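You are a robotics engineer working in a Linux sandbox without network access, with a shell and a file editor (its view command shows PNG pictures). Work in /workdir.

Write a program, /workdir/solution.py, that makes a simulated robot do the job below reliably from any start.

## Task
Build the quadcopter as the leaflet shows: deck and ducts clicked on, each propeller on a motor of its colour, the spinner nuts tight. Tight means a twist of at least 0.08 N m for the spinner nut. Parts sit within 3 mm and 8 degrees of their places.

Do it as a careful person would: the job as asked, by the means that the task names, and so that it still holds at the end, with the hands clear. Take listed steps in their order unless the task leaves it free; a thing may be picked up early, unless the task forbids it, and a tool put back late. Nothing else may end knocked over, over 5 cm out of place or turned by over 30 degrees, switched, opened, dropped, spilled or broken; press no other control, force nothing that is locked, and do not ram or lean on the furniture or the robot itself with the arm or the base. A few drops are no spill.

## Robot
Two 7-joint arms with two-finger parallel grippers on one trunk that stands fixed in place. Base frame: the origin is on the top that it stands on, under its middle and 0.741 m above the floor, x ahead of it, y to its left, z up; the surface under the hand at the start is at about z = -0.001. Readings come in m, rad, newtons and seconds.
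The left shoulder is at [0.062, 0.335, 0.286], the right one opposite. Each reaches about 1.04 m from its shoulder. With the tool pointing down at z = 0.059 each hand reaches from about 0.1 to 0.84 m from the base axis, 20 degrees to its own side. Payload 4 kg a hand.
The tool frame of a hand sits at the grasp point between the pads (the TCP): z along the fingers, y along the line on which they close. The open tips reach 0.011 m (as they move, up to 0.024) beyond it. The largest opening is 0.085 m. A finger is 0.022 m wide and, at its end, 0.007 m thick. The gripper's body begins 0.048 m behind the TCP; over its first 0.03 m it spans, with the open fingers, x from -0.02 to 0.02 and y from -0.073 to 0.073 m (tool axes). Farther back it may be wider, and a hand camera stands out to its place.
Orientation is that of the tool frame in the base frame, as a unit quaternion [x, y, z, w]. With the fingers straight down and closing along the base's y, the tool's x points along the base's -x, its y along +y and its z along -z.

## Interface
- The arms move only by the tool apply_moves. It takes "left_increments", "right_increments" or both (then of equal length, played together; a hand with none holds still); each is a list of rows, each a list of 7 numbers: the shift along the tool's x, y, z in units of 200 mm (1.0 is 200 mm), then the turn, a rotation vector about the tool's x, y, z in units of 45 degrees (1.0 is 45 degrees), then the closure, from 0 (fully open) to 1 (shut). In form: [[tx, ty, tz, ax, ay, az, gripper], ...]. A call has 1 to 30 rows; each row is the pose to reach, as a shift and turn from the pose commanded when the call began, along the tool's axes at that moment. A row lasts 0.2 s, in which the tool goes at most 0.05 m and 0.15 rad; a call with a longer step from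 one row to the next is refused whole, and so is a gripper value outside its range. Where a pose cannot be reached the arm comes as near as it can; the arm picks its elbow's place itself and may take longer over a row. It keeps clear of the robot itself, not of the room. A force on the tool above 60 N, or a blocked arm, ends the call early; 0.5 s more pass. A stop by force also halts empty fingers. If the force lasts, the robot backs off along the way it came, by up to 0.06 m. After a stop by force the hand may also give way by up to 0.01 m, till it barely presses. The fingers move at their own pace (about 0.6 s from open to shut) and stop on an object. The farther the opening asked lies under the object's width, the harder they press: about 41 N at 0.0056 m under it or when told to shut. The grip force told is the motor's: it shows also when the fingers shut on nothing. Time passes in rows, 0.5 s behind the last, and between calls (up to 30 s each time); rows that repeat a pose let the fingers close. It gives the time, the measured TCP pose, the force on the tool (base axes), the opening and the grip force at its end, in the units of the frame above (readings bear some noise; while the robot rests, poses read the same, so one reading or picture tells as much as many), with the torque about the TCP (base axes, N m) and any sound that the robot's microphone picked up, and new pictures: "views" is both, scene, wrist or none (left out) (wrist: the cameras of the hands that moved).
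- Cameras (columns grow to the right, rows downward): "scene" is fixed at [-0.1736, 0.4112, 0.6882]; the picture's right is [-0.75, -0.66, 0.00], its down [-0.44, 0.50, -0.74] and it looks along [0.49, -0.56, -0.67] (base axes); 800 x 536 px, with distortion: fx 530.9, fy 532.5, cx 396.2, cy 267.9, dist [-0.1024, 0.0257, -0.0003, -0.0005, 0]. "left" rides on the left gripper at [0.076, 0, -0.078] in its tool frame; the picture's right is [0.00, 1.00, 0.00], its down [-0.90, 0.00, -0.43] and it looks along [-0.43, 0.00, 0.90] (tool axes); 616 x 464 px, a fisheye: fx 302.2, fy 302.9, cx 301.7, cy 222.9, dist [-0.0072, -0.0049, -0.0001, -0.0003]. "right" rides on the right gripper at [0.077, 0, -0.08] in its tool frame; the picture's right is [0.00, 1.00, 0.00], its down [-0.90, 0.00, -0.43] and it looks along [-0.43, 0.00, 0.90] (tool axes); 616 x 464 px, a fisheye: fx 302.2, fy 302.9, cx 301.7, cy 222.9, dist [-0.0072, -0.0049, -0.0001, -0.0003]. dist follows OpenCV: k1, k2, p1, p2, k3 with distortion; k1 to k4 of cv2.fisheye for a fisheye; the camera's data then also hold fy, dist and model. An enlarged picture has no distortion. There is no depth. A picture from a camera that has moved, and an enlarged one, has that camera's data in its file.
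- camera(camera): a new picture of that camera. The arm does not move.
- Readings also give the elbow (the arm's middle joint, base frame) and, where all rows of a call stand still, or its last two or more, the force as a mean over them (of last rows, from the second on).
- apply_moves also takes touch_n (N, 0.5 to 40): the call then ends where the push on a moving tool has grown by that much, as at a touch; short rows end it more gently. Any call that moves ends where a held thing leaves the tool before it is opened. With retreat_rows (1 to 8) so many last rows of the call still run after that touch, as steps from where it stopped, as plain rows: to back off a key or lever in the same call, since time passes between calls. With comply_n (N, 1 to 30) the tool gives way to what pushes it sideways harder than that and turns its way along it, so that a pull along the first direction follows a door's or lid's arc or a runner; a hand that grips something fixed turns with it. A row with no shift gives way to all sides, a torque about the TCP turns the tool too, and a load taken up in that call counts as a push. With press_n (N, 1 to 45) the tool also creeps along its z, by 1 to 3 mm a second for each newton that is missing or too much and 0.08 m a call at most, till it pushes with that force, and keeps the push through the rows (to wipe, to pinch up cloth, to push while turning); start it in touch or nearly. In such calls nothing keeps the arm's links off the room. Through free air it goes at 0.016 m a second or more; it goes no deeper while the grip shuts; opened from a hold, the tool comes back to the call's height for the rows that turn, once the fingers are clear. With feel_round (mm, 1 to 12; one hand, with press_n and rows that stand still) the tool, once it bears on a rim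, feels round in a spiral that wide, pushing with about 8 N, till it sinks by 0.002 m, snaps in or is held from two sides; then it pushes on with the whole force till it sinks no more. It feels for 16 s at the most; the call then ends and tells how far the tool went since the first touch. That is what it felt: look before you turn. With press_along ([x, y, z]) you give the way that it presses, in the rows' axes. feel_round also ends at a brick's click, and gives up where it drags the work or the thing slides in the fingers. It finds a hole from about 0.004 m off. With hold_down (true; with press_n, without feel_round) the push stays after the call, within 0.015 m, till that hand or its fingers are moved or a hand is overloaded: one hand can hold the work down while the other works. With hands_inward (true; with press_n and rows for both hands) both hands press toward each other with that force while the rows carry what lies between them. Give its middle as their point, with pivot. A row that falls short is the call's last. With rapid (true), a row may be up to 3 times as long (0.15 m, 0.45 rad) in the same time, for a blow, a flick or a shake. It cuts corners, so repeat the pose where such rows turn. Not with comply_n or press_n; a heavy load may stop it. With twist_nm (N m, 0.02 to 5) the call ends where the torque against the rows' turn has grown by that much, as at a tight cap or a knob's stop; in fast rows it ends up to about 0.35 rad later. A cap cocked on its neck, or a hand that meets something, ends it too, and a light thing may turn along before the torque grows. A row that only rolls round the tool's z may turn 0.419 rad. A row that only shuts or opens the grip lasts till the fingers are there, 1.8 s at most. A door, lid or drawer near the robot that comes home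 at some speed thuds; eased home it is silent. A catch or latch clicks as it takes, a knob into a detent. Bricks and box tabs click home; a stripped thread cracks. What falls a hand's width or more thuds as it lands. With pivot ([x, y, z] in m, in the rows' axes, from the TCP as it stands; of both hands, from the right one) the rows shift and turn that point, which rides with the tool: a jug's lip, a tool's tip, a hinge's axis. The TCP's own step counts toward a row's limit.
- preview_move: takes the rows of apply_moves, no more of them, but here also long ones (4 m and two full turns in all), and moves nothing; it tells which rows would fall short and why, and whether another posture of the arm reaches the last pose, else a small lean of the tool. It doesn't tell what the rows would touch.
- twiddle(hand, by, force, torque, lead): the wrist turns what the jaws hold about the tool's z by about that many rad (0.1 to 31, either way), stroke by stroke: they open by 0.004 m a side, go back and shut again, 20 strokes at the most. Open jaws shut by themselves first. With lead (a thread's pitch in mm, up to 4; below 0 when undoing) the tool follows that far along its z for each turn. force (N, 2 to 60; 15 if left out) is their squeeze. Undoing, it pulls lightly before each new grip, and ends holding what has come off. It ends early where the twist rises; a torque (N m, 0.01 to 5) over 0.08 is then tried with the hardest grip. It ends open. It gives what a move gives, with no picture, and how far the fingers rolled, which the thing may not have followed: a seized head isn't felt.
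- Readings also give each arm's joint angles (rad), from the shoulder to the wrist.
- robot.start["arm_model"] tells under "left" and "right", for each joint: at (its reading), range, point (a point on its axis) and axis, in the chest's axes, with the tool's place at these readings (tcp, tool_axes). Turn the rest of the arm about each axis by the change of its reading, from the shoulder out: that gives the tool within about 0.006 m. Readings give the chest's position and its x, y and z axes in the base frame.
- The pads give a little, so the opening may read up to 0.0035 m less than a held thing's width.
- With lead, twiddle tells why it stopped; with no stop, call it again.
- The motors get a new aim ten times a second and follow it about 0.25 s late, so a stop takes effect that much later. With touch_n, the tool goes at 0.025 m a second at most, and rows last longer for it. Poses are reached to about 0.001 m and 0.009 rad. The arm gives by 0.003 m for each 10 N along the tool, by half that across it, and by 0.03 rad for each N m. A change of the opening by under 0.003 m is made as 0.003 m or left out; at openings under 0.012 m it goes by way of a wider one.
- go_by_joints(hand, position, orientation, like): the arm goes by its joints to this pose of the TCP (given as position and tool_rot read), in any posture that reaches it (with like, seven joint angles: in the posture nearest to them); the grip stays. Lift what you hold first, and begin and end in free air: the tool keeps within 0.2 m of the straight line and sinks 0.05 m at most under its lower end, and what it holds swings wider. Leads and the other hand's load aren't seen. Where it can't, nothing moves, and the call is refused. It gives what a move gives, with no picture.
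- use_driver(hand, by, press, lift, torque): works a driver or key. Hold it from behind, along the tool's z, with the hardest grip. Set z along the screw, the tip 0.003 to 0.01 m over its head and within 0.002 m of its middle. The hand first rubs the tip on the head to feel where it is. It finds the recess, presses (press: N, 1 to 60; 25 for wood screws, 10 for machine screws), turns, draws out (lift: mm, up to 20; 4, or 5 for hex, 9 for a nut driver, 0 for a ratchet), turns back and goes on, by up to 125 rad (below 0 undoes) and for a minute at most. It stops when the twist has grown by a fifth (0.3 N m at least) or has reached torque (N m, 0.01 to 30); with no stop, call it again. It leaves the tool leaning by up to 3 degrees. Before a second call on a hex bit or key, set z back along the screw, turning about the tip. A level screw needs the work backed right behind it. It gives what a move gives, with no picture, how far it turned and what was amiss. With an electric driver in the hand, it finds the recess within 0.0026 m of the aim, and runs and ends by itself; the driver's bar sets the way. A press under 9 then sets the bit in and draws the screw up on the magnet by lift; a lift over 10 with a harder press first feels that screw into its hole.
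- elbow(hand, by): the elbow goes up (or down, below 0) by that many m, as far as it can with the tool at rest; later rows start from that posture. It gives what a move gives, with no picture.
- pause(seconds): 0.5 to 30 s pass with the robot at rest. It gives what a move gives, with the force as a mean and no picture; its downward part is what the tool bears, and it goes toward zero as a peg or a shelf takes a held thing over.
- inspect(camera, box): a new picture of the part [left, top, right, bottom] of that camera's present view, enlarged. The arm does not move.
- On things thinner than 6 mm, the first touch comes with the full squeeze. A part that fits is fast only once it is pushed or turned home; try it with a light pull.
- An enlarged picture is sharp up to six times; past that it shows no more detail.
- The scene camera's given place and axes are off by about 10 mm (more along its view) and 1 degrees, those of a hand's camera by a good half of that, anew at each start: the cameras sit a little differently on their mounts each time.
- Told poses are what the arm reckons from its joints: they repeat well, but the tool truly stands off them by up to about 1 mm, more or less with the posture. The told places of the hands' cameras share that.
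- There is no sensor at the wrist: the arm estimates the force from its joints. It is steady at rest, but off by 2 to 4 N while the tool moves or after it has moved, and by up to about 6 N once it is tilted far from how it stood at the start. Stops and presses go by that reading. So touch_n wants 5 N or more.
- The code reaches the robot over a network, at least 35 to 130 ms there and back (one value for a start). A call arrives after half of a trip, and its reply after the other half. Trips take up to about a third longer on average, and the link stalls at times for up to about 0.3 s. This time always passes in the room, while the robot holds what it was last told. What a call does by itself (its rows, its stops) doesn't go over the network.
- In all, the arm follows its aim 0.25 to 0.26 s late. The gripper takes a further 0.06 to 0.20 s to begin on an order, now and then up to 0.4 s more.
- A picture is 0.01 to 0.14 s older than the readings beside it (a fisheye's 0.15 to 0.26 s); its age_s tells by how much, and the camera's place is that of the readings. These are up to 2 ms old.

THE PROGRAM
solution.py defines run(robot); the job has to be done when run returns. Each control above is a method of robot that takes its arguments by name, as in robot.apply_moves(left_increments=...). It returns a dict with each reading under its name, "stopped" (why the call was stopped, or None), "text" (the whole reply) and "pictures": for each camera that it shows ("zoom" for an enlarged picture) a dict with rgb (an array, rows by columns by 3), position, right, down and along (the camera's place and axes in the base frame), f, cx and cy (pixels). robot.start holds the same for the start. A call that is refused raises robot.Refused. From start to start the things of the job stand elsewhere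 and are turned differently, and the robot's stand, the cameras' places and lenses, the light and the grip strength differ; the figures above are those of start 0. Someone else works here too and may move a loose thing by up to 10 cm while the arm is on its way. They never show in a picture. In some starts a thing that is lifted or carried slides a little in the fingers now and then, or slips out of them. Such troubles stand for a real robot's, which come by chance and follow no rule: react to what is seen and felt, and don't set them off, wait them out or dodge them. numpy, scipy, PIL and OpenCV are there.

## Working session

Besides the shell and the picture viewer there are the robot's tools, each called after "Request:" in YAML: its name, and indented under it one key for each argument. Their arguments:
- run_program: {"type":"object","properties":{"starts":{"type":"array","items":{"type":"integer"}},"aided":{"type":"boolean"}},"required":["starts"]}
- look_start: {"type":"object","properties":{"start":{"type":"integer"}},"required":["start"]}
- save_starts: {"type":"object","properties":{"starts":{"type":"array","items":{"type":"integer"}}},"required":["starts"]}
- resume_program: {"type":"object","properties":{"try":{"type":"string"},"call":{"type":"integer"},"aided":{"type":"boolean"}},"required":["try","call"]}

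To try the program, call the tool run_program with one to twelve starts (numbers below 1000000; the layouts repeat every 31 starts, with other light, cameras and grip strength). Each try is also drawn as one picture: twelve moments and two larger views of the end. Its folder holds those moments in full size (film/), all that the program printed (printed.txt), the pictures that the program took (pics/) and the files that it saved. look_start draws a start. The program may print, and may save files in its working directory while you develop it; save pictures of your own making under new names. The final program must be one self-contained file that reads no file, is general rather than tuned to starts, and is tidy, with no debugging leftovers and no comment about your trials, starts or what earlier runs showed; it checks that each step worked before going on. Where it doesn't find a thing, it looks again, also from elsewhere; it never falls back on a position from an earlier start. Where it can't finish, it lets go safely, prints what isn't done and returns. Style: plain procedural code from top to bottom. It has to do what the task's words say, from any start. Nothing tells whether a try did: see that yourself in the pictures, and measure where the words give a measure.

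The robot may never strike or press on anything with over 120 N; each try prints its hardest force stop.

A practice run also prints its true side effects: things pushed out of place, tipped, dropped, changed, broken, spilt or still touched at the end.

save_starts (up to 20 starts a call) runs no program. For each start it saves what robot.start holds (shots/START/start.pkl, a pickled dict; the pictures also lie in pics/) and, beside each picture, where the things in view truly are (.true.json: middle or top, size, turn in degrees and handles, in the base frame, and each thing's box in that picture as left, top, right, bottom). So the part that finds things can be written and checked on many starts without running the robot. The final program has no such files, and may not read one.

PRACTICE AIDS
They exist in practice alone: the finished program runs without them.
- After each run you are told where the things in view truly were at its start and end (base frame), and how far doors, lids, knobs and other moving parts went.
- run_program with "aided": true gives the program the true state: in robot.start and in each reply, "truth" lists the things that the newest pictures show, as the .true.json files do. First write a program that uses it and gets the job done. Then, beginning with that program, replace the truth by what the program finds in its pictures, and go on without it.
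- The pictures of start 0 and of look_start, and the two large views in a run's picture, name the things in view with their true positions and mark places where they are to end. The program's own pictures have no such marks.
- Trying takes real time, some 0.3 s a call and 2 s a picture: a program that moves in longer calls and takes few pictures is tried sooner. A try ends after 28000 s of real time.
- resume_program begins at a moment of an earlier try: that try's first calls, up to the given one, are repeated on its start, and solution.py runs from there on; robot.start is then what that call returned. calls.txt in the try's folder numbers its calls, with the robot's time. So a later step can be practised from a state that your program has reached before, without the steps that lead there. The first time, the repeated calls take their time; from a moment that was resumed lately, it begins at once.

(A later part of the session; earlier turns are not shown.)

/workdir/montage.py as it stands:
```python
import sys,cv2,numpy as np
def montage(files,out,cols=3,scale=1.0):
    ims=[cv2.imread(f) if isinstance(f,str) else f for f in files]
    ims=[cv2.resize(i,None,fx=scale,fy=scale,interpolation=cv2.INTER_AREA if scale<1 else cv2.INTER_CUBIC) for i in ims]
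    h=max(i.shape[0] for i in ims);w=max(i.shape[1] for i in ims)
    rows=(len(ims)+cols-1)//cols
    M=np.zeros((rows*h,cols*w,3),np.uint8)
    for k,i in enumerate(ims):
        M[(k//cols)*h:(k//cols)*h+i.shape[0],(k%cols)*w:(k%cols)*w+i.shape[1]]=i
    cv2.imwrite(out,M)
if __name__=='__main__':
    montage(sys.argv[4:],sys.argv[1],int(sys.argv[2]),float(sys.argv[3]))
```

Request:
run_program:
  starts: [2]
  aided: true

```text
start 2: the program ran to its end; ended at 325 s after 199 calls; force stops 0; side effects: qc duct1 is still touched; picture: runs/008_start2/film.png
truly, at the start (base frame, m): quadcopter frame middle [0.322, -0.07, 0.016], turned -86.0 degrees; flight board middle [0.189, 0.0, 0.001], turned 155.0 degrees; small camera middle [0.51, -0.112, 0.008], turned 6.0 degrees; flight battery middle [0.058, -0.211, 0.008], turned -111.0 degrees; orange propeller middle [0.296, -0.266, 0.014], turned -88.0 degrees; green propeller middle [0.338, -0.265, 0.014], turned -88.0 degrees; green propeller middle [0.38, -0.263, 0.014], turned -88.0 degrees; orange propeller middle [0.422, -0.262, 0.014], turned -88.0 degrees; battery deck middle [0.308, -0.354, 0.001], turned -85.0 degrees; propeller duct middle [0.332, 0.235, 0.007], turned -10.0 degrees; propeller duct middle [0.324, 0.095, 0.007], turned 112.0 degrees; propeller duct middle [0.564, 0.259, 0.007], turned -100.0 degrees; propeller duct middle [0.448, 0.091, 0.007], turned -102.0 degrees; spinner nut middle [0.474, -0.065, 0.002], turned 28.0 degrees; spinner nut middle [0.487, -0.001, 0.002], turned -19.0 degrees; spinner nut middle [0.421, -0.076, 0.002], turned 12.0 degrees
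truly, at the end (base frame, m): quadcopter frame middle [0.322, -0.07, 0.016], turned -86.0 degrees; flight board middle [0.326, -0.07, 0.017], turned 95.0 degrees; small camera middle [0.265, -0.073, 0.02], turned -86.0 degrees; flight battery middle [0.326, -0.069, 0.051], turned 94.0 degrees; orange propeller middle [0.296, -0.266, 0.014], turned -88.0 degrees; green propeller middle [0.338, -0.265, 0.014], turned -88.0 degrees; green propeller middle [0.38, -0.263, 0.014], turned -88.0 degrees; orange propeller middle [0.422, -0.262, 0.014], turned -88.0 degrees; battery deck middle [0.326, -0.069, 0.039], turned -86.0 degrees; propeller duct middle [0.332, 0.235, 0.007], turned -10.0 degrees; propeller duct middle [0.377, -0.135, 0.038], turned 94.0 degrees; propeller duct middle [0.564, 0.259, 0.007], turned -100.0 degrees; propeller duct middle [0.431, 0.181, 0.007], turned -105.0 degrees; spinner nut middle [0.474, -0.065, 0.002], turned 28.0 degrees; spinner nut middle [0.487, -0.001, 0.002], turned -19.0 degrees; spinner nut middle [0.421, -0.076, 0.002], turned 12.0 degrees
z of: [3.84, -4.712]"]
  < travel True  (1.2s)
  fit 48 duct e0.78 c0.92 ok [323.7   94.89  -6.44] yaw 111.8 tilt 0.0 moved [-0.63  0.24  0.08]
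  #187 apply_moves {} pos [323.6  94.9  43.8] F [0.2, -1.9, 0.7] M [0.44, 0.11, -0.06] open 0.046 0.1  ["left joints allow a turn about the tool's z of: [3.84, -4.712]"]
  fit 49 duct e0.73 c0.89 ok [323.65  94.88  -6.47] yaw 111.8 tilt 0.0 moved [-0.05 -0.01  0.05]
  #189 apply_moves {'touch_n': 7} pos [323.6  94.7  20.6] F [-0.2, -2.7, -1.3] M [0.4, 0.1, -0.12] open 0.046 0.1  ["left joints allow a turn about the tool's z of: [3.84, -4.712]"]
  #190 apply_moves {} pos [323.9  94.3  21.5] F [0.7, -2.5, 0.2] M [0.36, 0.31, -0.12] open 0.03 35.1  ["left joints allow a turn about the tool's z of: [3.84, -4.712]"]
  #191 apply_moves {} pos [323.2  94.6  35.2] F [1.1, -1.3, -0.1] M [0.24, 0.32, -0.08] open 0.03 34.8  ["left joints allow a turn about the tool's z of: [3.84, -4.712]"]
  #192 apply_moves {} pos [323.7  95.8  66.7] F [-1.3, -1.0, -1.3] M [0.26, -0.01, 0.02] open 0.03 35.1  ["left joints allow a turn about the tool's z of: [3.84, -4.712]"]
< pick True  (9.4s)
> insert left [68. 50. 12.] yaw 180.0 tilt 0.0 [call 192 t 316.6]
  > travel left [ 376.6  -134.1    78.64] yaw -86.2 tilt 179.9 [call 192 t 316.6]
    #193 apply_moves {} pos [ 375.7 -134.4   77.5] F [0.4, -1.8, 0.1] M [0.28, 0.16, -0.05] open 0.03 35.4  ["left joints allow a turn about the tool's z of: [3.142, -4.189]"]
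  < travel True  (2.6s)
  > sight_load left [call 193 t 320.3]
    fit 50 duct e0.71 c0.55 ok [ 375.73 -133.94   49.82] yaw 93.4 tilt 0.3 moved [0.01 0.67 0.  ]
  < sight_load True held [-0.67 -0.05 27.94] yaw -179.6 tilt 179.8 (0.7s)
  fit 51 frame+ e0.80 c0.76 ok [322.32 -69.77  -6.42] yaw -86.1 tilt 0.1 moved [ 0.12 -0.06  0.1 ]
  #196 apply_moves {} pos [ 377.4 -135.    52.3] F [0.2, -2.1, -1.4] M [0.37, 0.17, -0.11] open 0.03 35.1  ["left joints allow a turn about the tool's z of: [3.142, -4.189]"]
  #197 apply_moves {} pos [ 376.2 -134.5   52.6] F [0.8, -2.2, -1.1] M [0.35, 0.27, -0.11] open 0.03 35.0  ["left joints allow a turn about the tool's z of: [3.142, -4.189]"]
  #198 apply_moves {} pos [ 376.8 -135.    52.6] F [1.6, -1.6, 0.1] M [0.32, 0.33, -0.09] open 0.03 34.9  ["left joints allow a turn about the tool's z of: [3.142, -4.189]"]
  > sight_load left [call 198 t 324.9]
    fit 52 duct e0.70 c0.48 NO [ 376.95 -134.59   24.69] yaw 93.8 tilt 0.3 moved [ 0.   -0.04  0.08]
  < sight_load False  (0.8s)
< insert False  (8.1s)
```

```bash
cd /workdir && sed 's/\["\(left\|right\) joints allow[^]]*\]"\(, \)\?/[/; s/apply_moves //' runs/008_start2/printed.txt | cut -c1-220 | head -190
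```

```text
> calibrate left <duct loose [324.  95.  -6.] yaw 112.0 tilt 0.0> [call 0 t 0.0]
  > travel right [ 400.07 -249.89  580.  ] yaw 14.3 tilt 159.9 [call 0 t 0.0]
    #1 {} pos [ 433.4 -261.7  512. ] F [-0.1, -1.3, 1.6] M [0.16, 0.1, -0.01] open 0.0852 0.1  []
    #2 {} pos [ 400.  -250.2  579.5] F [-0.5, -2.3, 0.1] M [0.4, -0.31, 0.06] open 0.0852 0.0  []
  < travel True  (2.9s)
  > travel left [301.59 114.95 197.5 ] yaw -41.7 tilt 180.0 [call 2 t 8.1]
    #3 {} pos [301.6 114.5 197.3] F [0.1, -3.1, 0.9] M [0.47, 0.02, 0.01] open 0.0852 0.0  []
  < travel True  (1.9s)
  fit 1 duct e0.85 c1.00 ok [319.85  90.35  -7.6 ] yaw 111.9 tilt 0.5 moved [ 0.35 -0.15 -1.6 ]
  > travel left [324.   95.   82.5] yaw 73.3 tilt 180.0 [call 4 t 13.7]
    #5 {} pos [324.1  96.1  83. ] F [-1.1, -1.8, -0.7] M [0.29, -0.06, -0.09] open 0.0852 0.1  []
  < travel True  (1.7s)
  fit 2 duct e0.76 c1.00 ok [329.89  95.15  -7.45] yaw 111.9 tilt 0.2 moved [-0.56 -0.15  0.43]
  > travel left [324.   95.   82.5] yaw -41.7 tilt 180.0 [call 6 t 18.8]
    #7 {} pos [324.1  94.6  82.2] F [-0.3, -1.0, -0.5] M [0.22, -0.07, -0.15] open 0.0852 0.1  []
  < travel True  (1.7s)
  fit 3 duct e0.77 c0.98 ok [323.46  95.1   -7.9 ] yaw 111.9 tilt 0.2 moved [-0.46  0.38 -0.16]
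  > travel left [324.   95.   82.5] yaw -156.7 tilt 180.0 [call 8 t 23.9]
    #9 {} pos [323.7  95.4  82.3] F [-0.9, -2.3, -1.1] M [0.32, -0.01, -0.04] open 0.0852 0.0  []
    > adopt left [0.72 0.47 0.   2.13 0.   0.54 2.01] [call 9 t 28.8]
      #10 go_by_joints  pos [323.9  95.2  82.9] F [-0.5, -1.9, -0.2] M [0.23, -0.08, -0.04] open 0.0852 0.1  []
    < adopt True  (1.0s)
  < travel True  (2.6s)
  fit 4 duct e0.82 c0.92 ok [323.55  95.13  -7.52] yaw 111.7 tilt 0.2 moved [-0.29  0.15 -0.11]
  > travel left [306.53  75.38  88.34] yaw -131.7 tilt 162.0 [call 11 t 31.5]
    #12 {} pos [307.   75.1  88. ] F [-1.5, -3.3, -2.3] M [0.58, -0.23, -0.07] open 0.0852 0.0  []
  < travel True  (0.9s)
  fit 5 duct e0.72 c0.96 ok [324.1   95.34  -7.79] yaw 111.8 tilt 0.1 moved [ 0.37  0.3  -0.02]
  > travel left [347.89 121.83  84.54] yaw -131.7 tilt 155.0 [call 13 t 34.1]
    #14 {} pos [347.3 122.   84.7] F [-1.2, -3.5, -1.3] M [0.41, -0.04, -0.19] open 0.0852 0.1  []
  < travel True  (1.1s)
  fit 6 duct e0.92 c1.00 ok [323.88  94.88  -6.66] yaw 111.8 tilt 0.0 moved [ 0.14 -0.14 -0.16]
< calibrate True  (18.3s)
left [-5.69  2.15 -0.19] [ 6.09 -1.48  0.39] -6.518725418818952
> calibrate right <duct loose [323.77  94.99  -6.52] yaw 111.8 tilt 0.0> [call 15 t 37.4]
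  > travel left [349.93 400.11 340.  ] yaw 17.2 tilt 180.0 [call 15 t 37.4]
    #16 {} pos [351.9 398.9 338.3] F [-0.9, -3.7, -0.3] M [0.61, 0.01, -0.22] open 0.0852 0.2  []
    #17 {} pos [350.6 400.1 339.6] F [0.0, -2.2, -0.7] M [0.43, -0.01, -0.14] open 0.0852 0.1  []
  < travel True  (2.5s)
  > travel right [307.95  69.5  196.98] yaw 58.2 tilt 180.0 [call 17 t 44.4]
    #18 {} pos [307.4  70.  197.5] F [-0.3, -0.7, 2.5] M [0.26, 0.0, 0.09] open 0.0852 0.0  []
  < travel True  (1.6s)
  fit 7 duct e0.89 c1.00 ok [325.68  93.99  -5.55] yaw 111.9 tilt 0.4 moved [0.42 0.5  0.97]
  > travel right [323.77  94.99  81.98] yaw 173.2 tilt 180.0 [call 19 t 49.2]
    #20 {} pos [323.8  95.2  82.1] F [-0.4, -0.4, 0.0] M [0.15, -0.05, 0.16] open 0.0852 0.0  []
  < travel True  (1.6s)
  fit 8 duct e0.82 c0.96 ok [323.27  97.24  -5.58] yaw 111.8 tilt 0.2 moved [-0.71 -0.43  0.14]
  > travel right [323.77  94.99  81.98] yaw 58.2 tilt 180.0 [call 21 t 54.1]
    #22 {} pos [323.7  94.9  81.9] F [0.0, -0.9, 1.1] M [0.18, -0.02, 0.07] open 0.0852 0.1  []
  < travel True  (1.7s)
  fit 9 duct e0.81 c1.00 ok [324.39  94.61  -5.47] yaw 111.8 tilt 0.0 moved [-0.04 -0.15  0.24]
  > travel right [323.77  94.99  81.98] yaw -56.8 tilt 180.0 [call 23 t 59.3]
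    #24 {} pos [324.5  94.8  82.3] F [-1.2, -2.0, 1.5] M [0.35, -0.16, 0.06] open 0.0852 0.0  []
    > adopt right [ 1.01  0.7  -0.    1.63 -0.    0.81 -2.  ] [call 24 t 64.2]
      #25 go_by_joints  pos [323.8  95.3  82.2] F [0.2, 0.2, 1.3] M [0.06, -0.02, 0.05] open 0.0852 0.0  []
    < adopt True  (0.9s)
  < travel True  (2.5s)
  fit 10 duct e0.81 c0.96 ok [324.21  94.45  -5.78] yaw 111.8 tilt 0.1 moved [-0.14 -0.24 -0.07]
  > travel right [346.08  81.14  87.82] yaw -31.8 tilt 162.0 [call 26 t 66.8]
    #27 {} pos [345.9  81.5  88.1] F [-1.7, -0.2, -1.4] M [0.07, -0.16, 0.04] open 0.0852 0.0  []
  < travel True  (0.8s)
  fit 11 duct e0.75 c0.98 ok [324.53  94.69  -5.28] yaw 111.8 tilt 0.1 moved [0.23 0.08 0.03]
  > travel right [293.24 113.94  84.02] yaw -31.8 tilt 155.0 [call 28 t 69.3]
    #29 {} pos [293.3 113.4  83.5] F [-1.6, -0.3, 1.6] M [0.21, -0.2, 0.02] open 0.0852 0.0  []
  < travel True  (1.0s)
  fit 12 duct e0.92 c1.00 ok [324.38  94.73  -5.77] yaw 111.8 tilt 0.1 moved [ 0.06  0.09 -0.03]
< calibrate True  (16.6s)
right [-2.67  1.26  0.86] [4.78 3.59 2.31] -5.760951901364768
> plan_seating <camera loose [ 509.43 -106.53   -6.  ] yaw 6.0 tilt 0.0> [  0. -52.  12.] yaw 0.0 tilt 0.0 [call 30 t 72.5]
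< plan_seating <plan right w19 o35 cost 0.90 hold [ 0.  -0.  35.6] yaw 90.0 tilt 180.0 target [  0. -52.  12.] yaw 0.0 tilt 0.0>  (0.3s)
> pick <camera loose [ 509.43 -106.53   -6.  ] yaw 6.0 tilt 0.0> <plan right w19 o35 cost 0.90 hold [ 0.  -0.  35.6] yaw 90.0 tilt 180.0 target [  0. -52.  12.] yaw 0.0 tilt 0.0> [call 30 t 72.5]
  #31 {} pos [293.3 113.4  83.5] F [-1.6, -0.3, 1.7] M [0.21, -0.2, 0.03] open 0.0348 0.0  []
  > travel right [ 509.43 -106.53   74.6 ] yaw 96.0 tilt 180.0 [call 31 t 74.5]
    #32 {} pos [ 509.7 -107.3   74.8] F [0.7, -0.9, 0.9] M [0.23, 0.12, 0.09] open 0.0348 0.0  []
    #33 {} pos [ 508.7 -106.2   74.7] F [-1.6, -0.2, 0.8] M [0.15, -0.18, 0.11] open 0.0348 0.1  []
    > adopt right [0.46 0.72 0.   1.62 0.   0.8  1.22] [call 33 t 80.8]
      #34 go_by_joints  pos [ 509.4 -105.9   74.7] F [-0.9, 0.3, -0.1] M [0.06, -0.2, 0.02] open 0.0348 0.1  []
    < adopt True  (0.9s)
  < travel True  (3.6s)
  fit 13 camera e0.87 c1.00 ok [ 509.51 -107.41   -5.89] yaw 5.8 tilt 0.0 moved [ 0.08 -0.88 -0.13]
  #36 {} pos [ 509.3 -108.    51.7] F [-0.7, -0.8, 0.5] M [0.1, -0.04, 0.0] open 0.0348 0.0  []
  #37 {} pos [ 510.  -107.6   51.6] F [1.1, -1.3, 1.4] M [0.27, 0.12, -0.01] open 0.0348 0.1  []
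  #38 {} pos [ 509.6 -106.6   51.7] F [-2.2, -0.9, 1.7] M [0.19, -0.3, 0.11] open 0.0348 0.1  []
  fit 14 camera e0.91 c0.98 ok [ 509.67 -107.49   -5.85] yaw 5.7 tilt 0.0 moved [ 0.16 -0.08 -0.09]
  #40 {} pos [ 509.4 -108.2   51.4] F [-1.8, -1.1, 1.8] M [0.22, -0.17, 0.04] open 0.0348 0.0  []
  #41 {} pos [ 509.6 -107.3   52.3] F [-1.1, -1.2, 1.1] M [0.34, -0.21, -0.03] open 0.0348 0.0  []
  #42 {} pos [ 509.6 -107.3   52.3] F [-1.1, -1.4, 1.0] M [0.37, -0.2, -0.02] open 0.0348 0.2  []
  #43 {'touch_n': 7} pos [ 509.3 -107.5   29.1] F [-0.1, 0.1, 1.5] M [0.03, -0.01, 0.09] open 0.0348 0.0  []
  #44 {} pos [ 509.3 -107.3   29.3] F [-1.4, -0.6, 0.0] M [0.17, -0.19, 0.03] open 0.0188 36.0  []
  #45 {} pos [ 510.1 -107.6   44.1] F [-1.4, 0.0, 1.3] M [0.01, -0.12, -0.09] open 0.0188 36.2  []
  #46 {} pos [ 509.7 -107.9   74.1] F [-2.7, -0.8, -0.9] M [0.17, -0.35, 0.05] open 0.0188 35.9  []
< pick True  (12.9s)
> insert right [  0. -52.  12.] yaw 0.0 tilt 0.0 [call 46 t 100.4]
  > travel right [270.13 -73.63  86.6 ] yaw 4.0 tilt 180.0 [call 46 t 100.4]
    #47 {} pos [269.9 -74.1  86.6] F [-0.9, 0.5, 1.3] M [0.01, 0.0, 0.01] open 0.0188 36.0  []
    > adopt right [ 0.88  0.43 -0.    2.19 -0.    0.52 -0.81] [call 47 t 104.9]
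      #48 go_by_joints  pos [269.7 -74.1  87. ] F [-1.2, -0.6, 0.9] M [0.14, -0.18, -0.01] open 0.0188 35.9  []
    < adopt True  (1.4s)
  < travel True  (4.1s)
  > sight_load right [call 48 t 106.9]
    fit 15 camera e0.94 c0.71 ok [269.47 -73.98  51.67] yaw -86.1 tilt 0.2 moved [-0.23 -0.1   0.13]
  < sight_load True held [-0.23  0.09 35.48] yaw 90.0 tilt 179.5 (0.7s)
  fit 16 frame e0.86 c0.90 ok [322.49 -69.83  -5.52] yaw -86.1 tilt 0.0 moved [0.49 0.17 0.24]
  #51 {} pos [271.3 -73.3  53.7] F [0.3, -0.4, 0.3] M [0.18, 0.16, 0.03] open 0.0188 35.8  []
  #52 {} pos [271.5 -73.1  53.8] F [0.3, -0.2, 0.3] M [0.13, 0.16, 0.05] open 0.0188 35.1  []
  #53 {} pos [271.  -73.3  53.9] F [-0.5, 0.1, 0.6] M [0.05, -0.14, 0.11] open 0.0188 36.0  []
  > sight_load right [call 53 t 111.4]
    fit 17 camera e0.94 c0.85 ok [271.02 -73.42  18.87] yaw -85.9 tilt 0.7 moved [ 0.16 -0.01  0.14]
  < sight_load True held [-0.08  0.11 35.33] yaw 89.9 tilt 179.5 (0.8s)
  fit 18 frame e0.85 c0.95 ok [322.66 -69.86  -5.36] yaw -86.1 tilt 0.0 moved [ 0.17 -0.04  0.4 ]
  #56 {} pos [271.1 -73.3  53.9] F [-0.3, -0.7, -1.3] M [0.24, -0.02, 0.15] open 0.0188 35.8  []
  #57 {'touch_n': 7} pos [271.3 -73.1  41.4] F [-1.3, -0.4, 3.5] M [0.11, -0.1, 0.04] open 0.0188 35.9  []
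< insert True  (12.5s)
height -0.5360043289382403
> let_go right seated [call 58 t 116.7]
  #59 {} pos [271.3 -73.2  41.4] F [-1.0, -0.2, 1.3] M [0.13, -0.08, 0.04] open 0.0288 0.0  []
  #60 {} pos [271.9 -72.8  85.9] F [-2.0, 1.4, 0.1] M [-0.16, -0.36, -0.02] open 0.0288 0.0  []
< let_go None  (1.8s)
fit 19 frame e0.85 c0.90 ok [322.39 -69.9   -5.6 ] yaw -86.2 tilt 0.0 moved [-0.27 -0.04  0.16]
fit 20 camera e0.94 c0.98 ok [271.33 -73.04   6.65] yaw -86.2 tilt 0.6 moved [0.82 0.32 0.24]
ON FRAME camera [ -0.27 -51.16  12.24] yaw -0.0 tilt 0.6
> plan_seating <board loose [189.   0.  -6.] yaw 155.0 tilt 0.0> [ 0.   4.  15.6] yaw 0.0 tilt 0.0 [call 62 t 120.8]
< plan_seating <plan right w21.6 o37.6 cost 0.69 hold [ 0.   -0.   29.49] yaw -90.0 tilt 180.0 target [ 0.   4.  15.6] yaw 180.0 tilt 0.0>  (0.3s)
> pick <board loose [189.   0.  -6.] yaw 155.0 tilt 0.0> <plan right w21.6 o37.6 cost 0.69 hold [ 0.   -0.   29.49] yaw -90.0 tilt 180.0 target [ 0.   4.  15.6] yaw 180.0 tilt 0.0> [call 62 t 120.8]
  #63 {} pos [271.8 -72.9  85.7] F [-2.1, 1.5, 0.1] M [-0.18, -0.36, -0.01] open 0.038 0.0  []
  > travel right [189.     0.    68.49] yaw 65.0 tilt 180.0 [call 63 t 122.8]
    #64 {} pos [188.6   0.2  68.9] F [-1.9, -1.0, 0.3] M [0.18, -0.27, 0.09] open 0.038 0.1  []
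  < travel True  (1.1s)
  fit 21 board e0.76 c0.80 ok [189.55   0.13  -6.15] yaw 154.6 tilt 0.0 moved [ 0.55  0.13 -0.38]
  #66 {} pos [189.2  -0.5  45.5] F [-0.4, -1.4, 1.6] M [0.23, -0.08, 0.03] open 0.0376 0.0  []
  #67 {} pos [190.3   0.1  45.6] F [-0.5, -1.1, 1.2] M [0.19, -0.11, 0.12] open 0.038 0.1  []
  #68 {} pos [189.5   1.1  44.4] F [-1.0, -0.8, 0.1] M [0.25, -0.18, 0.09] open 0.038 0.1  []
  fit 22 board e0.82 c0.80 ok [189.64  -0.03  -5.94] yaw 154.6 tilt 0.0 moved [ 0.1  -0.16 -0.18]
  #70 {} pos [189.6  -0.7  45.5] F [0.2, -1.9, 0.3] M [0.38, 0.05, 0.08] open 0.038 0.0  []
  #71 {} pos [189.6  -0.5  46.5] F [1.2, -0.2, 0.1] M [0.21, 0.08, 0.11] open 0.038 0.2  []
  #72 {} pos [189.6   0.9  45.5] F [-1.9, -3.1, 1.3] M [0.52, -0.28, 0.19] open 0.038 0.0  []
  #73 {'touch_n': 7} pos [189.7  -0.3  23. ] F [-0.6, -2.1, 3.1] M [0.42, -0.18, 0.17] open 0.0376 0.0  []
  #74 {} pos [189.5  -0.1  23.2] F [-0.9, -1.7, 0.4] M [0.36, -0.16, 0.15] open 0.022 35.2  []
  #75 {} pos [189.4  -0.3  37.3] F [-0.8, -2.0, 0.3] M [0.28, -0.09, -0.12] open 0.022 35.5  []
  #76 {} pos [189.7  -0.5  68.7] F [-0.7, -1.3, -1.6] M [0.22, -0.07, 0.03] open 0.022 34.7  []
< pick True  (10.8s)
> insert right [ 0.   4.  15.6] yaw 180.0 tilt 0.0 [call 76 t 142.6]
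  > travel right [326.4  -69.61  84.5 ] yaw 3.8 tilt 180.0 [call 76 t 142.6]
    #77 {} pos [326.7 -69.5  84.7] F [-0.1, 0.6, -0.3] M [0.04, 0.0, 0.0] open 0.022 34.8  []
  < travel True  (2.3s)
  > sight_load right [call 77 t 146.2]
    fit 23 board e0.82 c0.97 ok [326.81 -69.69  55.6 ] yaw 94.0 tilt 0.7 moved [ 0.13 -0.02  0.19]
  < sight_load True held [ 0.13  0.03 29.31] yaw -90.2 tilt 179.2 (0.6s)
  fit 24 frame+ e0.82 c0.95 ok [322.74 -69.86  -5.61] yaw -86.2 tilt 0.0 moved [0.35 0.04 0.15]
  #80 {} pos [326.8 -69.7  50.7] F [-1.2, -1.2, 0.2] M [0.28, -0.12, 0.05] open 0.022 34.9  []
  #81 {} pos [326.9 -69.6  50.7] F [-1.2, 0.8, 1.7] M [-0.11, -0.11, 0.12] open 0.022 35.3  []
  #82 {} pos [326.9 -69.6  50.6] F [-1.6, -1.0, 0.9] M [0.21, -0.19, 0.01] open 0.022 34.9  []
  > sight_load right [call 82 t 150.7]
    fit 25 board e0.80 c0.97 ok [326.95 -69.55  21.39] yaw 94.0 tilt 0.1 moved [0.12 0.07 0.16]
  < sight_load True held [ 0.26 -0.03 29.15] yaw -90.0 tilt 179.1 (0.7s)
  fit 26 frame+ e0.84 c0.92 ok [322.85 -69.9   -5.8 ] yaw -86.2 tilt 0.1 moved [ 0.12 -0.03 -0.04]
  #85 {} pos [326.9 -69.6  50.6] F [-1.4, -0.8, 2.4] M [0.27, -0.18, 0.05] open 0.022 34.8  []
  #86 {} pos [326.9 -69.6  50.5] F [-1.4, -1.2, 1.2] M [0.35, -0.22, 0.08] open 0.022 35.2  []
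  #87 {} pos [326.9 -69.6  50.5] F [-1.2, -1.4, 1.1] M [0.38, -0.2, 0.04] open 0.022 34.3  []
  #88 {'touch_n': 7} pos [326.8 -69.4  46.8] F [-0.6, 0.4, 1.6] M [0.02, 0.06, 0.16] open 0.022 35.4 STOP ["stopped in row 9 (right hand): the force on the tool changed by as much as was asked; the commanded pose now lie
< insert True  (13.1s)
height 7.8476637402619716
> let_go right seated [call 89 t 157.4]
  #90 {} pos [326.8 -69.3  46.8] F [-0.3, 0.5, 1.5] M [0.06, 0.04, 0.16] open 0.032 0.2  []
  #91 {} pos [327.7 -68.3  91.7] F [-1.9, 0.5, -0.1] M [-0.11, -0.22, -0.09] open 0.032 0.0  []
< let_go None  (1.7s)
fit 27 frame+ e0.82 c0.88 ok [322.54 -70.04  -5.46] yaw -86.2 tilt 0.0 moved [-0.32 -0.14  0.3 ]
fit 28 board e0.79 c0.80 ok [326.57 -70.04  10.93] yaw 94.4 tilt 1.5 moved [ 0.04 -0.27  0.79]
ON FRAME board [ 0.27  4.02 16.39] yaw -179.4 tilt 1.5
> plan_seating <deck loose [ 308. -354.   -6.] yaw -85.0 tilt 0.0> [ 0.   4.  37.9] yaw 0.0 tilt 0.0 [call 93 t 161.5]
< plan_seating None  (0.0s)
> plan_shift <deck loose [ 308. -354.   -6.] yaw -85.0 tilt 0.0> fn [call 93 t 161.5]
  > plan_seating <deck loose [ 580.   -120.     -5.76] yaw 95.0 tilt 0.0> [ 0.   4.  37.9] yaw 0.0 tilt 0.0 [call 93 t 161.5]
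  < plan_seating None  (0.0s)
  > plan_seating <deck loose [200.   180.    -5.76] yaw -25.0 tilt 0.0> [ 0.   4.  37.9] yaw 0.0 tilt 0.0 [call 93 t 161.5]
  < plan_seating <plan right w37.2 o53.2 cost 0.51 hold [ 0. -0. 27.] yaw 90.0 tilt 180.0 target [ 0.   4.  37.9] yaw 0.0 tilt 0.0>  (0.0s)
< plan_shift <plan right w37.2 o53.2 cost 1.97 hold [ 0.    2.43 28.65] yaw 90.0 tilt 170.0 target [200.   180.    -5.76] yaw -25.0 tilt 0.0>  (0.6s)
> pick <deck loose [ 308. -354.   -6.] yaw -85.0 tilt 0.0> <plan right w37.2 o53.2 cost 1.97 hold [ 0.    2.43 28.65] yaw 90.0 tilt 170.0 target [200.   180.    -5.76] yaw -25.0 tilt 0.0> [call 93 t 161.5]
  #94 {} pos [327.7 -68.4  91.6] F [-1.8, 0.4, 0.0] M [-0.1, -0.18, -0.09] open 0.0528 0.0  []
  > travel right [ 318.2  -353.11   66.97] yaw 5.0 tilt 170.0 [call 94 t 163.8]
    #95 {} pos [ 318.5 -353.2   66.8] F [1.0, -0.4, 0.7] M [0.12, 0.3, -0.02] open 0.0528 0.1  []
  < travel True  (1.3s)
  fit 29 deck e0.88 c0.96 ok [ 307.75 -354.18   -5.57] yaw -85.0 tilt 0.0 moved [-0.25 -0.18  0.19]
  #97 {} pos [ 314.  -353.5   44.7] F [0.0, 0.3, 1.2] M [0.0, 0.0, 0.12] open 0.0528 0.0  []
  #98 {} pos [ 314.  -353.6   44.9] F [-0.6, 0.0, 1.9] M [0.05, -0.08, 0.11] open 0.0528 0.0  []
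  fit 30 deck e0.91 c0.94 ok [ 307.86 -353.95   -5.57] yaw -85.0 tilt 0.0 moved [0.12 0.23 0.2 ]
  #100 {'touch_n': 7} pos [ 310.5 -354.5   22.6] F [-1.6, -1.1, -0.3] M [0.22, -0.25, 0.07] open 0.0528 0.0  []
  #101 {} pos [ 310.7 -354.4   22.8] F [-1.2, 0.6, 1.2] M [0.05, -0.07, 0.12] open 0.0368 34.9  []
  #102 {} pos [ 310.1 -353.8   37.6] F [-0.2, -1.7, -0.3] M [0.26, 0.07, -0.03] open 0.0368 34.7  []
  #103 {} pos [ 310.3 -352.9   67.8] F [-2.2, 0.2, -0.6] M [0.06, -0.33, 0.07] open 0.0368 35.4  []
```

```bash
cd /workdir && sed 's/\["\(left\|right\) joints allow[^]]*\]"\(, \)\?/[/; s/apply_moves //' runs/008_start2/printed.txt > tmp/p.txt; grep -n "STOP\|press_n\|height\|ON FRAME" tmp/p.txt | cut -c1-520; sed -n '190,262p' tmp/p.txt | grep -v "^ *[<>] travel" | cut -c1-150
```

```text
114:height -0.5360043289382403
121:ON FRAME camera [ -0.27 -51.16  12.24] yaw -0.0 tilt 0.6
160:  #88 {'touch_n': 7} pos [326.8 -69.4  46.8] F [-0.6, 0.4, 1.6] M [0.02, 0.06, 0.16] open 0.022 35.4 STOP ["stopped in row 9 (right hand): the force on the tool changed by as much as was asked; the commanded pose now lies on the row's line, as far along as the tool got"]
162:height 7.8476637402619716
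169:ON FRAME board [ 0.27  4.02 16.39] yaw -179.4 tilt 1.5
247:  #138 {'touch_n': 7} pos [327.9 -69.7  66.7] F [0.6, 1.0, 2.9] M [-0.09, 0.14, 0.06] open 0.0368 35.2 STOP ["stopped in row 12 (right hand): the force on the tool changed by as much as was asked; the commanded pose now lies on the row's line, as far along as the tool got"]
249:height 1.6834268541720618
250:#140 {'press_n': 10} pos [328.  -69.3  66.6] F [-0.6, 0.0, 9.5] M [-0.08, 0.17, 0.03] open 0.0368 34.7  []
251:height 1.5814936707347584
252:#141 {'press_n': 20} pos [328.  -69.4  66.7] F [-2.6, -2.3, 21.4] M [-0.12, 0.22, 0.02] open 0.0368 35.2  []
253:height 1.6814302693927843
254:#142 {'press_n': 30} pos [327.4 -69.7  65.5] F [-5.4, -4.5, 29.3] M [-0.05, 0.03, -0.05] open 0.0368 35.1  ['heard: snap']
255:height 0.4813564821728775
256:#143 {'press_n': 40} pos [328.6 -69.5  61.6] F [-7.5, -6.2, 39.5] M [-0.12, -0.09, 0.11] open 0.0368 35.0  []
257:height -3.422696015065636
258:#144 {'press_n': 3} pos [328.5 -69.6  61.7] F [-1.9, -0.9, 1.7] M [0.17, -0.3, 0.12] open 0.0368 34.9  []
265:ON FRAME deck [ 0.09  4.05 38.67] yaw 0.2 tilt 0.0
312:  #178 {'touch_n': 7} pos [326.8 -70.5  80.8] F [-0.8, -2.8, 0.1] M [0.43, -0.11, -0.03] open 0.052 34.9 STOP ["stopped in row 11 (left hand): the force on the tool changed by as much as was asked; the commanded pose now lies on the row's line, as far along as the tool got"]
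314:height 9.397637108995639
321:ON FRAME battery [-0.12  4.47 42.7 ] yaw -179.6 tilt 0.9
  #103 {} pos [ 310.3 -352.9   67.8] F [-2.2, 0.2, -0.6] M [0.06, -0.33, 0.07] open 0.0368 35.4  []
< pick True  (9.1s)
> set_down right [200.   180.    -5.76] yaw -25.0 tilt 0.0 [call 103 t 179.7]
    #104 {} pos [200.5 181.7  51.9] F [-0.6, 1.2, 1.5] M [-0.11, -0.07, 0.12] open 0.0368 35.2  []
    #105 {} pos [201.5 182.   52.9] F [-0.6, -0.5, 1.8] M [0.28, -0.21, 0.02] open 0.0368 35.0  []
  > sight_load right [call 105 t 186.2]
    fit 31 deck e0.89 c1.00 ok [200.14 179.32  24.83] yaw -25.0 tilt 0.1 moved [-0.16 -0.45  0.25]
  < sight_load True held [ 2.08  0.05 28.47] yaw 90.0 tilt 169.8 (0.8s)
  #107 {} pos [201.  182.8  31.4] F [-0.1, -0.1, 1.8] M [0.15, 0.06, -0.03] open 0.0368 35.2  []
  #108 {} pos [201.1 182.8  30.5] F [-0.4, -0.9, 2.2] M [0.29, -0.09, 0.03] open 0.0368 35.1  []
  #109 {} pos [201.3 183.   31.5] F [-2.8, -0.6, 0.9] M [0.17, -0.43, 0.08] open 0.0368 34.8  []
  #110 {'touch_n': 7} pos [200.9 182.5  22.8] F [-0.1, -1.1, 1.1] M [0.24, 0.01, 0.03] open 0.0368 35.2  []
  > let_go right loose 14 [call 110 t 192.8]
    #111 {} pos [200.9 182.5  22.8] F [-0.1, -1.3, 1.1] M [0.27, 0.02, 0.02] open 0.0508 0.0  []
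    #112 {} pos [204.4 189.5  67.1] F [-1.2, 0.2, 0.2] M [0.07, -0.08, 0.11] open 0.0508 0.1  []
  < let_go None  (1.6s)
< set_down True  (10.8s)
> plan_seating <deck loose [199.68 179.75  -5.59] yaw -25.0 tilt 0.0> [ 0.   4.  37.9] yaw 0.0 tilt 0.0 [call 112 t 196.7]
< plan_seating <plan right w37.2 o53.2 cost 0.51 hold [ 0. -0. 27.] yaw 90.0 tilt 180.0 target [ 0.   4.  37.9] yaw 0.0 tilt 0.0>  (0.0s)
> pick <deck loose [199.68 179.75  -5.59] yaw -25.0 tilt 0.0> <plan right w37.2 o53.2 cost 0.51 hold [ 0. -0. 27.] yaw 90.0 tilt 180.0 target [ 0.   4
  #113 {} pos [204.4 189.5  67. ] F [-1.3, 0.3, 0.3] M [0.07, -0.09, 0.11] open 0.054 0.1  []
    #114 {} pos [199.6 179.6  66.7] F [0.1, 0.2, 0.7] M [0.02, 0.07, 0.04] open 0.054 0.2  []
  fit 32 deck e0.88 c1.00 ok [199.75 179.76  -5.79] yaw -25.1 tilt 0.1 moved [ 0.07  0.01 -0.03]
  #116 {} pos [200.  180.   42.8] F [-0.7, 0.2, 1.8] M [0.04, -0.18, 0.11] open 0.054 0.0  []
  #117 {} pos [200.  180.2  43.1] F [-0.8, 0.2, 1.6] M [0.02, -0.18, 0.08] open 0.054 0.1  []
  #118 {} pos [199.4 179.7  42.8] F [-1.7, -0.5, 3.1] M [0.11, -0.16, 0.0] open 0.054 0.0  []
  fit 33 deck e0.86 c1.00 ok [199.56 179.68  -5.47] yaw -25.1 tilt 0.0 moved [-0.19 -0.08  0.3 ]
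  #120 {} pos [199.3 179.6  44. ] F [0.5, -1.5, 1.5] M [0.26, 0.03, 0.03] open 0.054 0.1  []
  #121 {} pos [199.6 179.3  43.6] F [-1.2, -1.9, 2.6] M [0.38, -0.18, -0.01] open 0.054 0.0  []
  #122 {} pos [199.7 179.3  43.4] F [-2.0, -2.0, 0.6] M [0.34, -0.26, 0.01] open 0.054 0.0  []
  #123 {'touch_n': 7} pos [200.  180.3  21.4] F [-0.8, -0.1, 0.2] M [0.05, -0.12, 0.11] open 0.054 0.0  []
  #124 {} pos [200.  180.4  21.6] F [-0.8, 0.0, 0.0] M [0.06, -0.14, 0.1] open 0.0368 34.8  []
  #125 {} pos [199.3 179.3  35.9] F [0.3, -2.1, -0.5] M [0.38, -0.09, 0.03] open 0.0368 34.7  []
  #126 {} pos [199.7 180.3  65.9] F [-0.3, -1.9, -0.5] M [0.25, -0.15, -0.03] open 0.0368 35.1  []
< pick True  (10.1s)
> insert right [ 0.   4.  37.9] yaw 0.0 tilt 0.0 [call 126 t 216.3]
    #127 {} pos [326.5 -70.6 104.3] F [-0.5, 0.0, 2.4] M [0.09, -0.03, -0.01] open 0.0368 35.6  []
  > sight_load right [call 127 t 219.9]
    fit 34 deck e0.92 c1.00 ok [325.81 -70.56  71.4 ] yaw -86.1 tilt 0.8 moved [-2.19 -0.65 -3.95]
  < sight_load True held [-0.63  0.   32.93] yaw 90.1 tilt 179.3 (1.0s)
  fit 35 frame+ e0.83 c0.96 ok [322.5  -70.08  -5.62] yaw -86.2 tilt 0.0 moved [-0.03 -0.04  0.14]
  #130 {} pos [327.3 -69.8  74.7] F [-1.5, 0.7, -0.1] M [0.03, -0.21, 0.16] open 0.0368 35.1  []
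  #131 {} pos [327.3 -69.8  75.5] F [-2.2, -1.4, -0.3] M [0.3, -0.23, 0.06] open 0.0368 35.1  []
  #132 {} pos [327.5 -69.6  75.7] F [-0.1, -0.6, -0.5] M [0.12, -0.06, -0.04] open 0.0368 35.0  []
  > sight_load right [call 132 t 224.7]
    fit 36 deck e0.93 c1.00 ok [326.99 -69.11  42.75] yaw -86.1 tilt 0.3 moved [-0.02 -0.01 -0.03]
  < sight_load True held [-0.65  0.02 32.96] yaw 90.1 tilt 179.3 (0.7s)
  fit 37 frame+ e0.83 c0.96 ok [322.97 -69.85  -5.83] yaw -86.2 tilt 0.0 moved [ 0.47  0.23 -0.07]
  #135 {} pos [328.3 -68.9  74.4] F [-0.3, 1.2, 1.5] M [-0.12, -0.12, 0.09] open 0.0368 35.3  []
  #136 {} pos [328.1 -69.   75.6] F [-2.1, 0.0, 0.5] M [-0.01, -0.31, 0.08] open 0.0368 35.2  []
  #137 {} pos [327.9 -69.5  75.1] F [-2.9, -1.2, -0.8] M [0.19, -0.35, 0.0] open 0.0368 35.2  []
  #138 {'touch_n': 7} pos [327.9 -69.7  66.7] F [0.6, 1.0, 2.9] M [-0.09, 0.14, 0.06] open 0.0368 35.2 STOP ["stopped in row 12 (right hand): the forc
< insert True  (13.0s)
height 1.6834268541720618
#140 {'press_n': 10} pos [328.  -69.3  66.6] F [-0.6, 0.0, 9.5] M [-0.08, 0.17, 0.03] open 0.0368 34.7  []
height 1.5814936707347584
#141 {'press_n': 20} pos [328.  -69.4  66.7] F [-2.6, -2.3, 21.4] M [-0.12, 0.22, 0.02] open 0.0368 35.2  []
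height 1.6814302693927843
#142 {'press_n': 30} pos [327.4 -69.7  65.5] F [-5.4, -4.5, 29.3] M [-0.05, 0.03, -0.05] open 0.0368 35.1  ['heard: snap']
height 0.4813564821728775
#143 {'press_n': 40} pos [328.6 -69.5  61.6] F [-7.5, -6.2, 39.5] M [-0.12, -0.09, 0.11] open 0.0368 35.0  []
height -3.422696015065636
#144 {'press_n': 3} pos [328.5 -69.6  61.7] F [-1.9, -0.9, 1.7] M [0.17, -0.3, 0.12] open 0.0368 34.9  []
> let_go right seated [call 144 t 241.0]
  #145 {} pos [328.5 -69.6  61.7] F [-1.4, -0.6, 2.0] M [0.15, -0.25, 0.13] open 0.0468 0.1  []
  #146 {} pos [328.5 -69.5 105.9] F [-1.5, -0.4, -1.3] M [0.07, -0.15, -0.09] open 0.0468 0.0  []
< let_go None  (1.6s)
```

```bash
cd /workdir && ls runs/008_start2 | tr '\n' ' '; cd runs/008_start2; python3 ../../montage.py ../../tmp/m.png 4 0.75 f017.jpg f018.jpg f025.jpg s_board0.jpg f028.jpg s_deck0.jpg f051.jpg f052.jpg
```

```text
calls.txt f001.jpg f002.jpg f003.jpg f004.jpg f005.jpg f006.jpg f007.jpg f008.jpg f009.jpg f010.jpg f011.jpg f012.jpg f013.jpg f014.jpg f015.jpg f016.jpg f017.jpg f018.jpg f019.jpg f020.jpg f021.jpg f022.jpg f023.jpg f024.jpg f025.jpg f026.jpg f027.jpg f028.jpg f029.jpg f030.jpg f031.jpg f032.jpg f033.jpg f034.jpg f035.jpg f036.jpg f037.jpg f038.jpg f039.jpg f040.jpg f041.jpg f042.jpg f043.jpg f044.jpg f045.jpg f046.jpg f047.jpg f048.jpg f049.jpg f050.jpg f051.jpg f052.jpg film film.png pics printed.txt s_battery0.jpg s_board0.jpg s_camera0.jpg s_deck0.jpg solution.py w148.pkl w183.pkl w62.pkl w93.pkl 
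```

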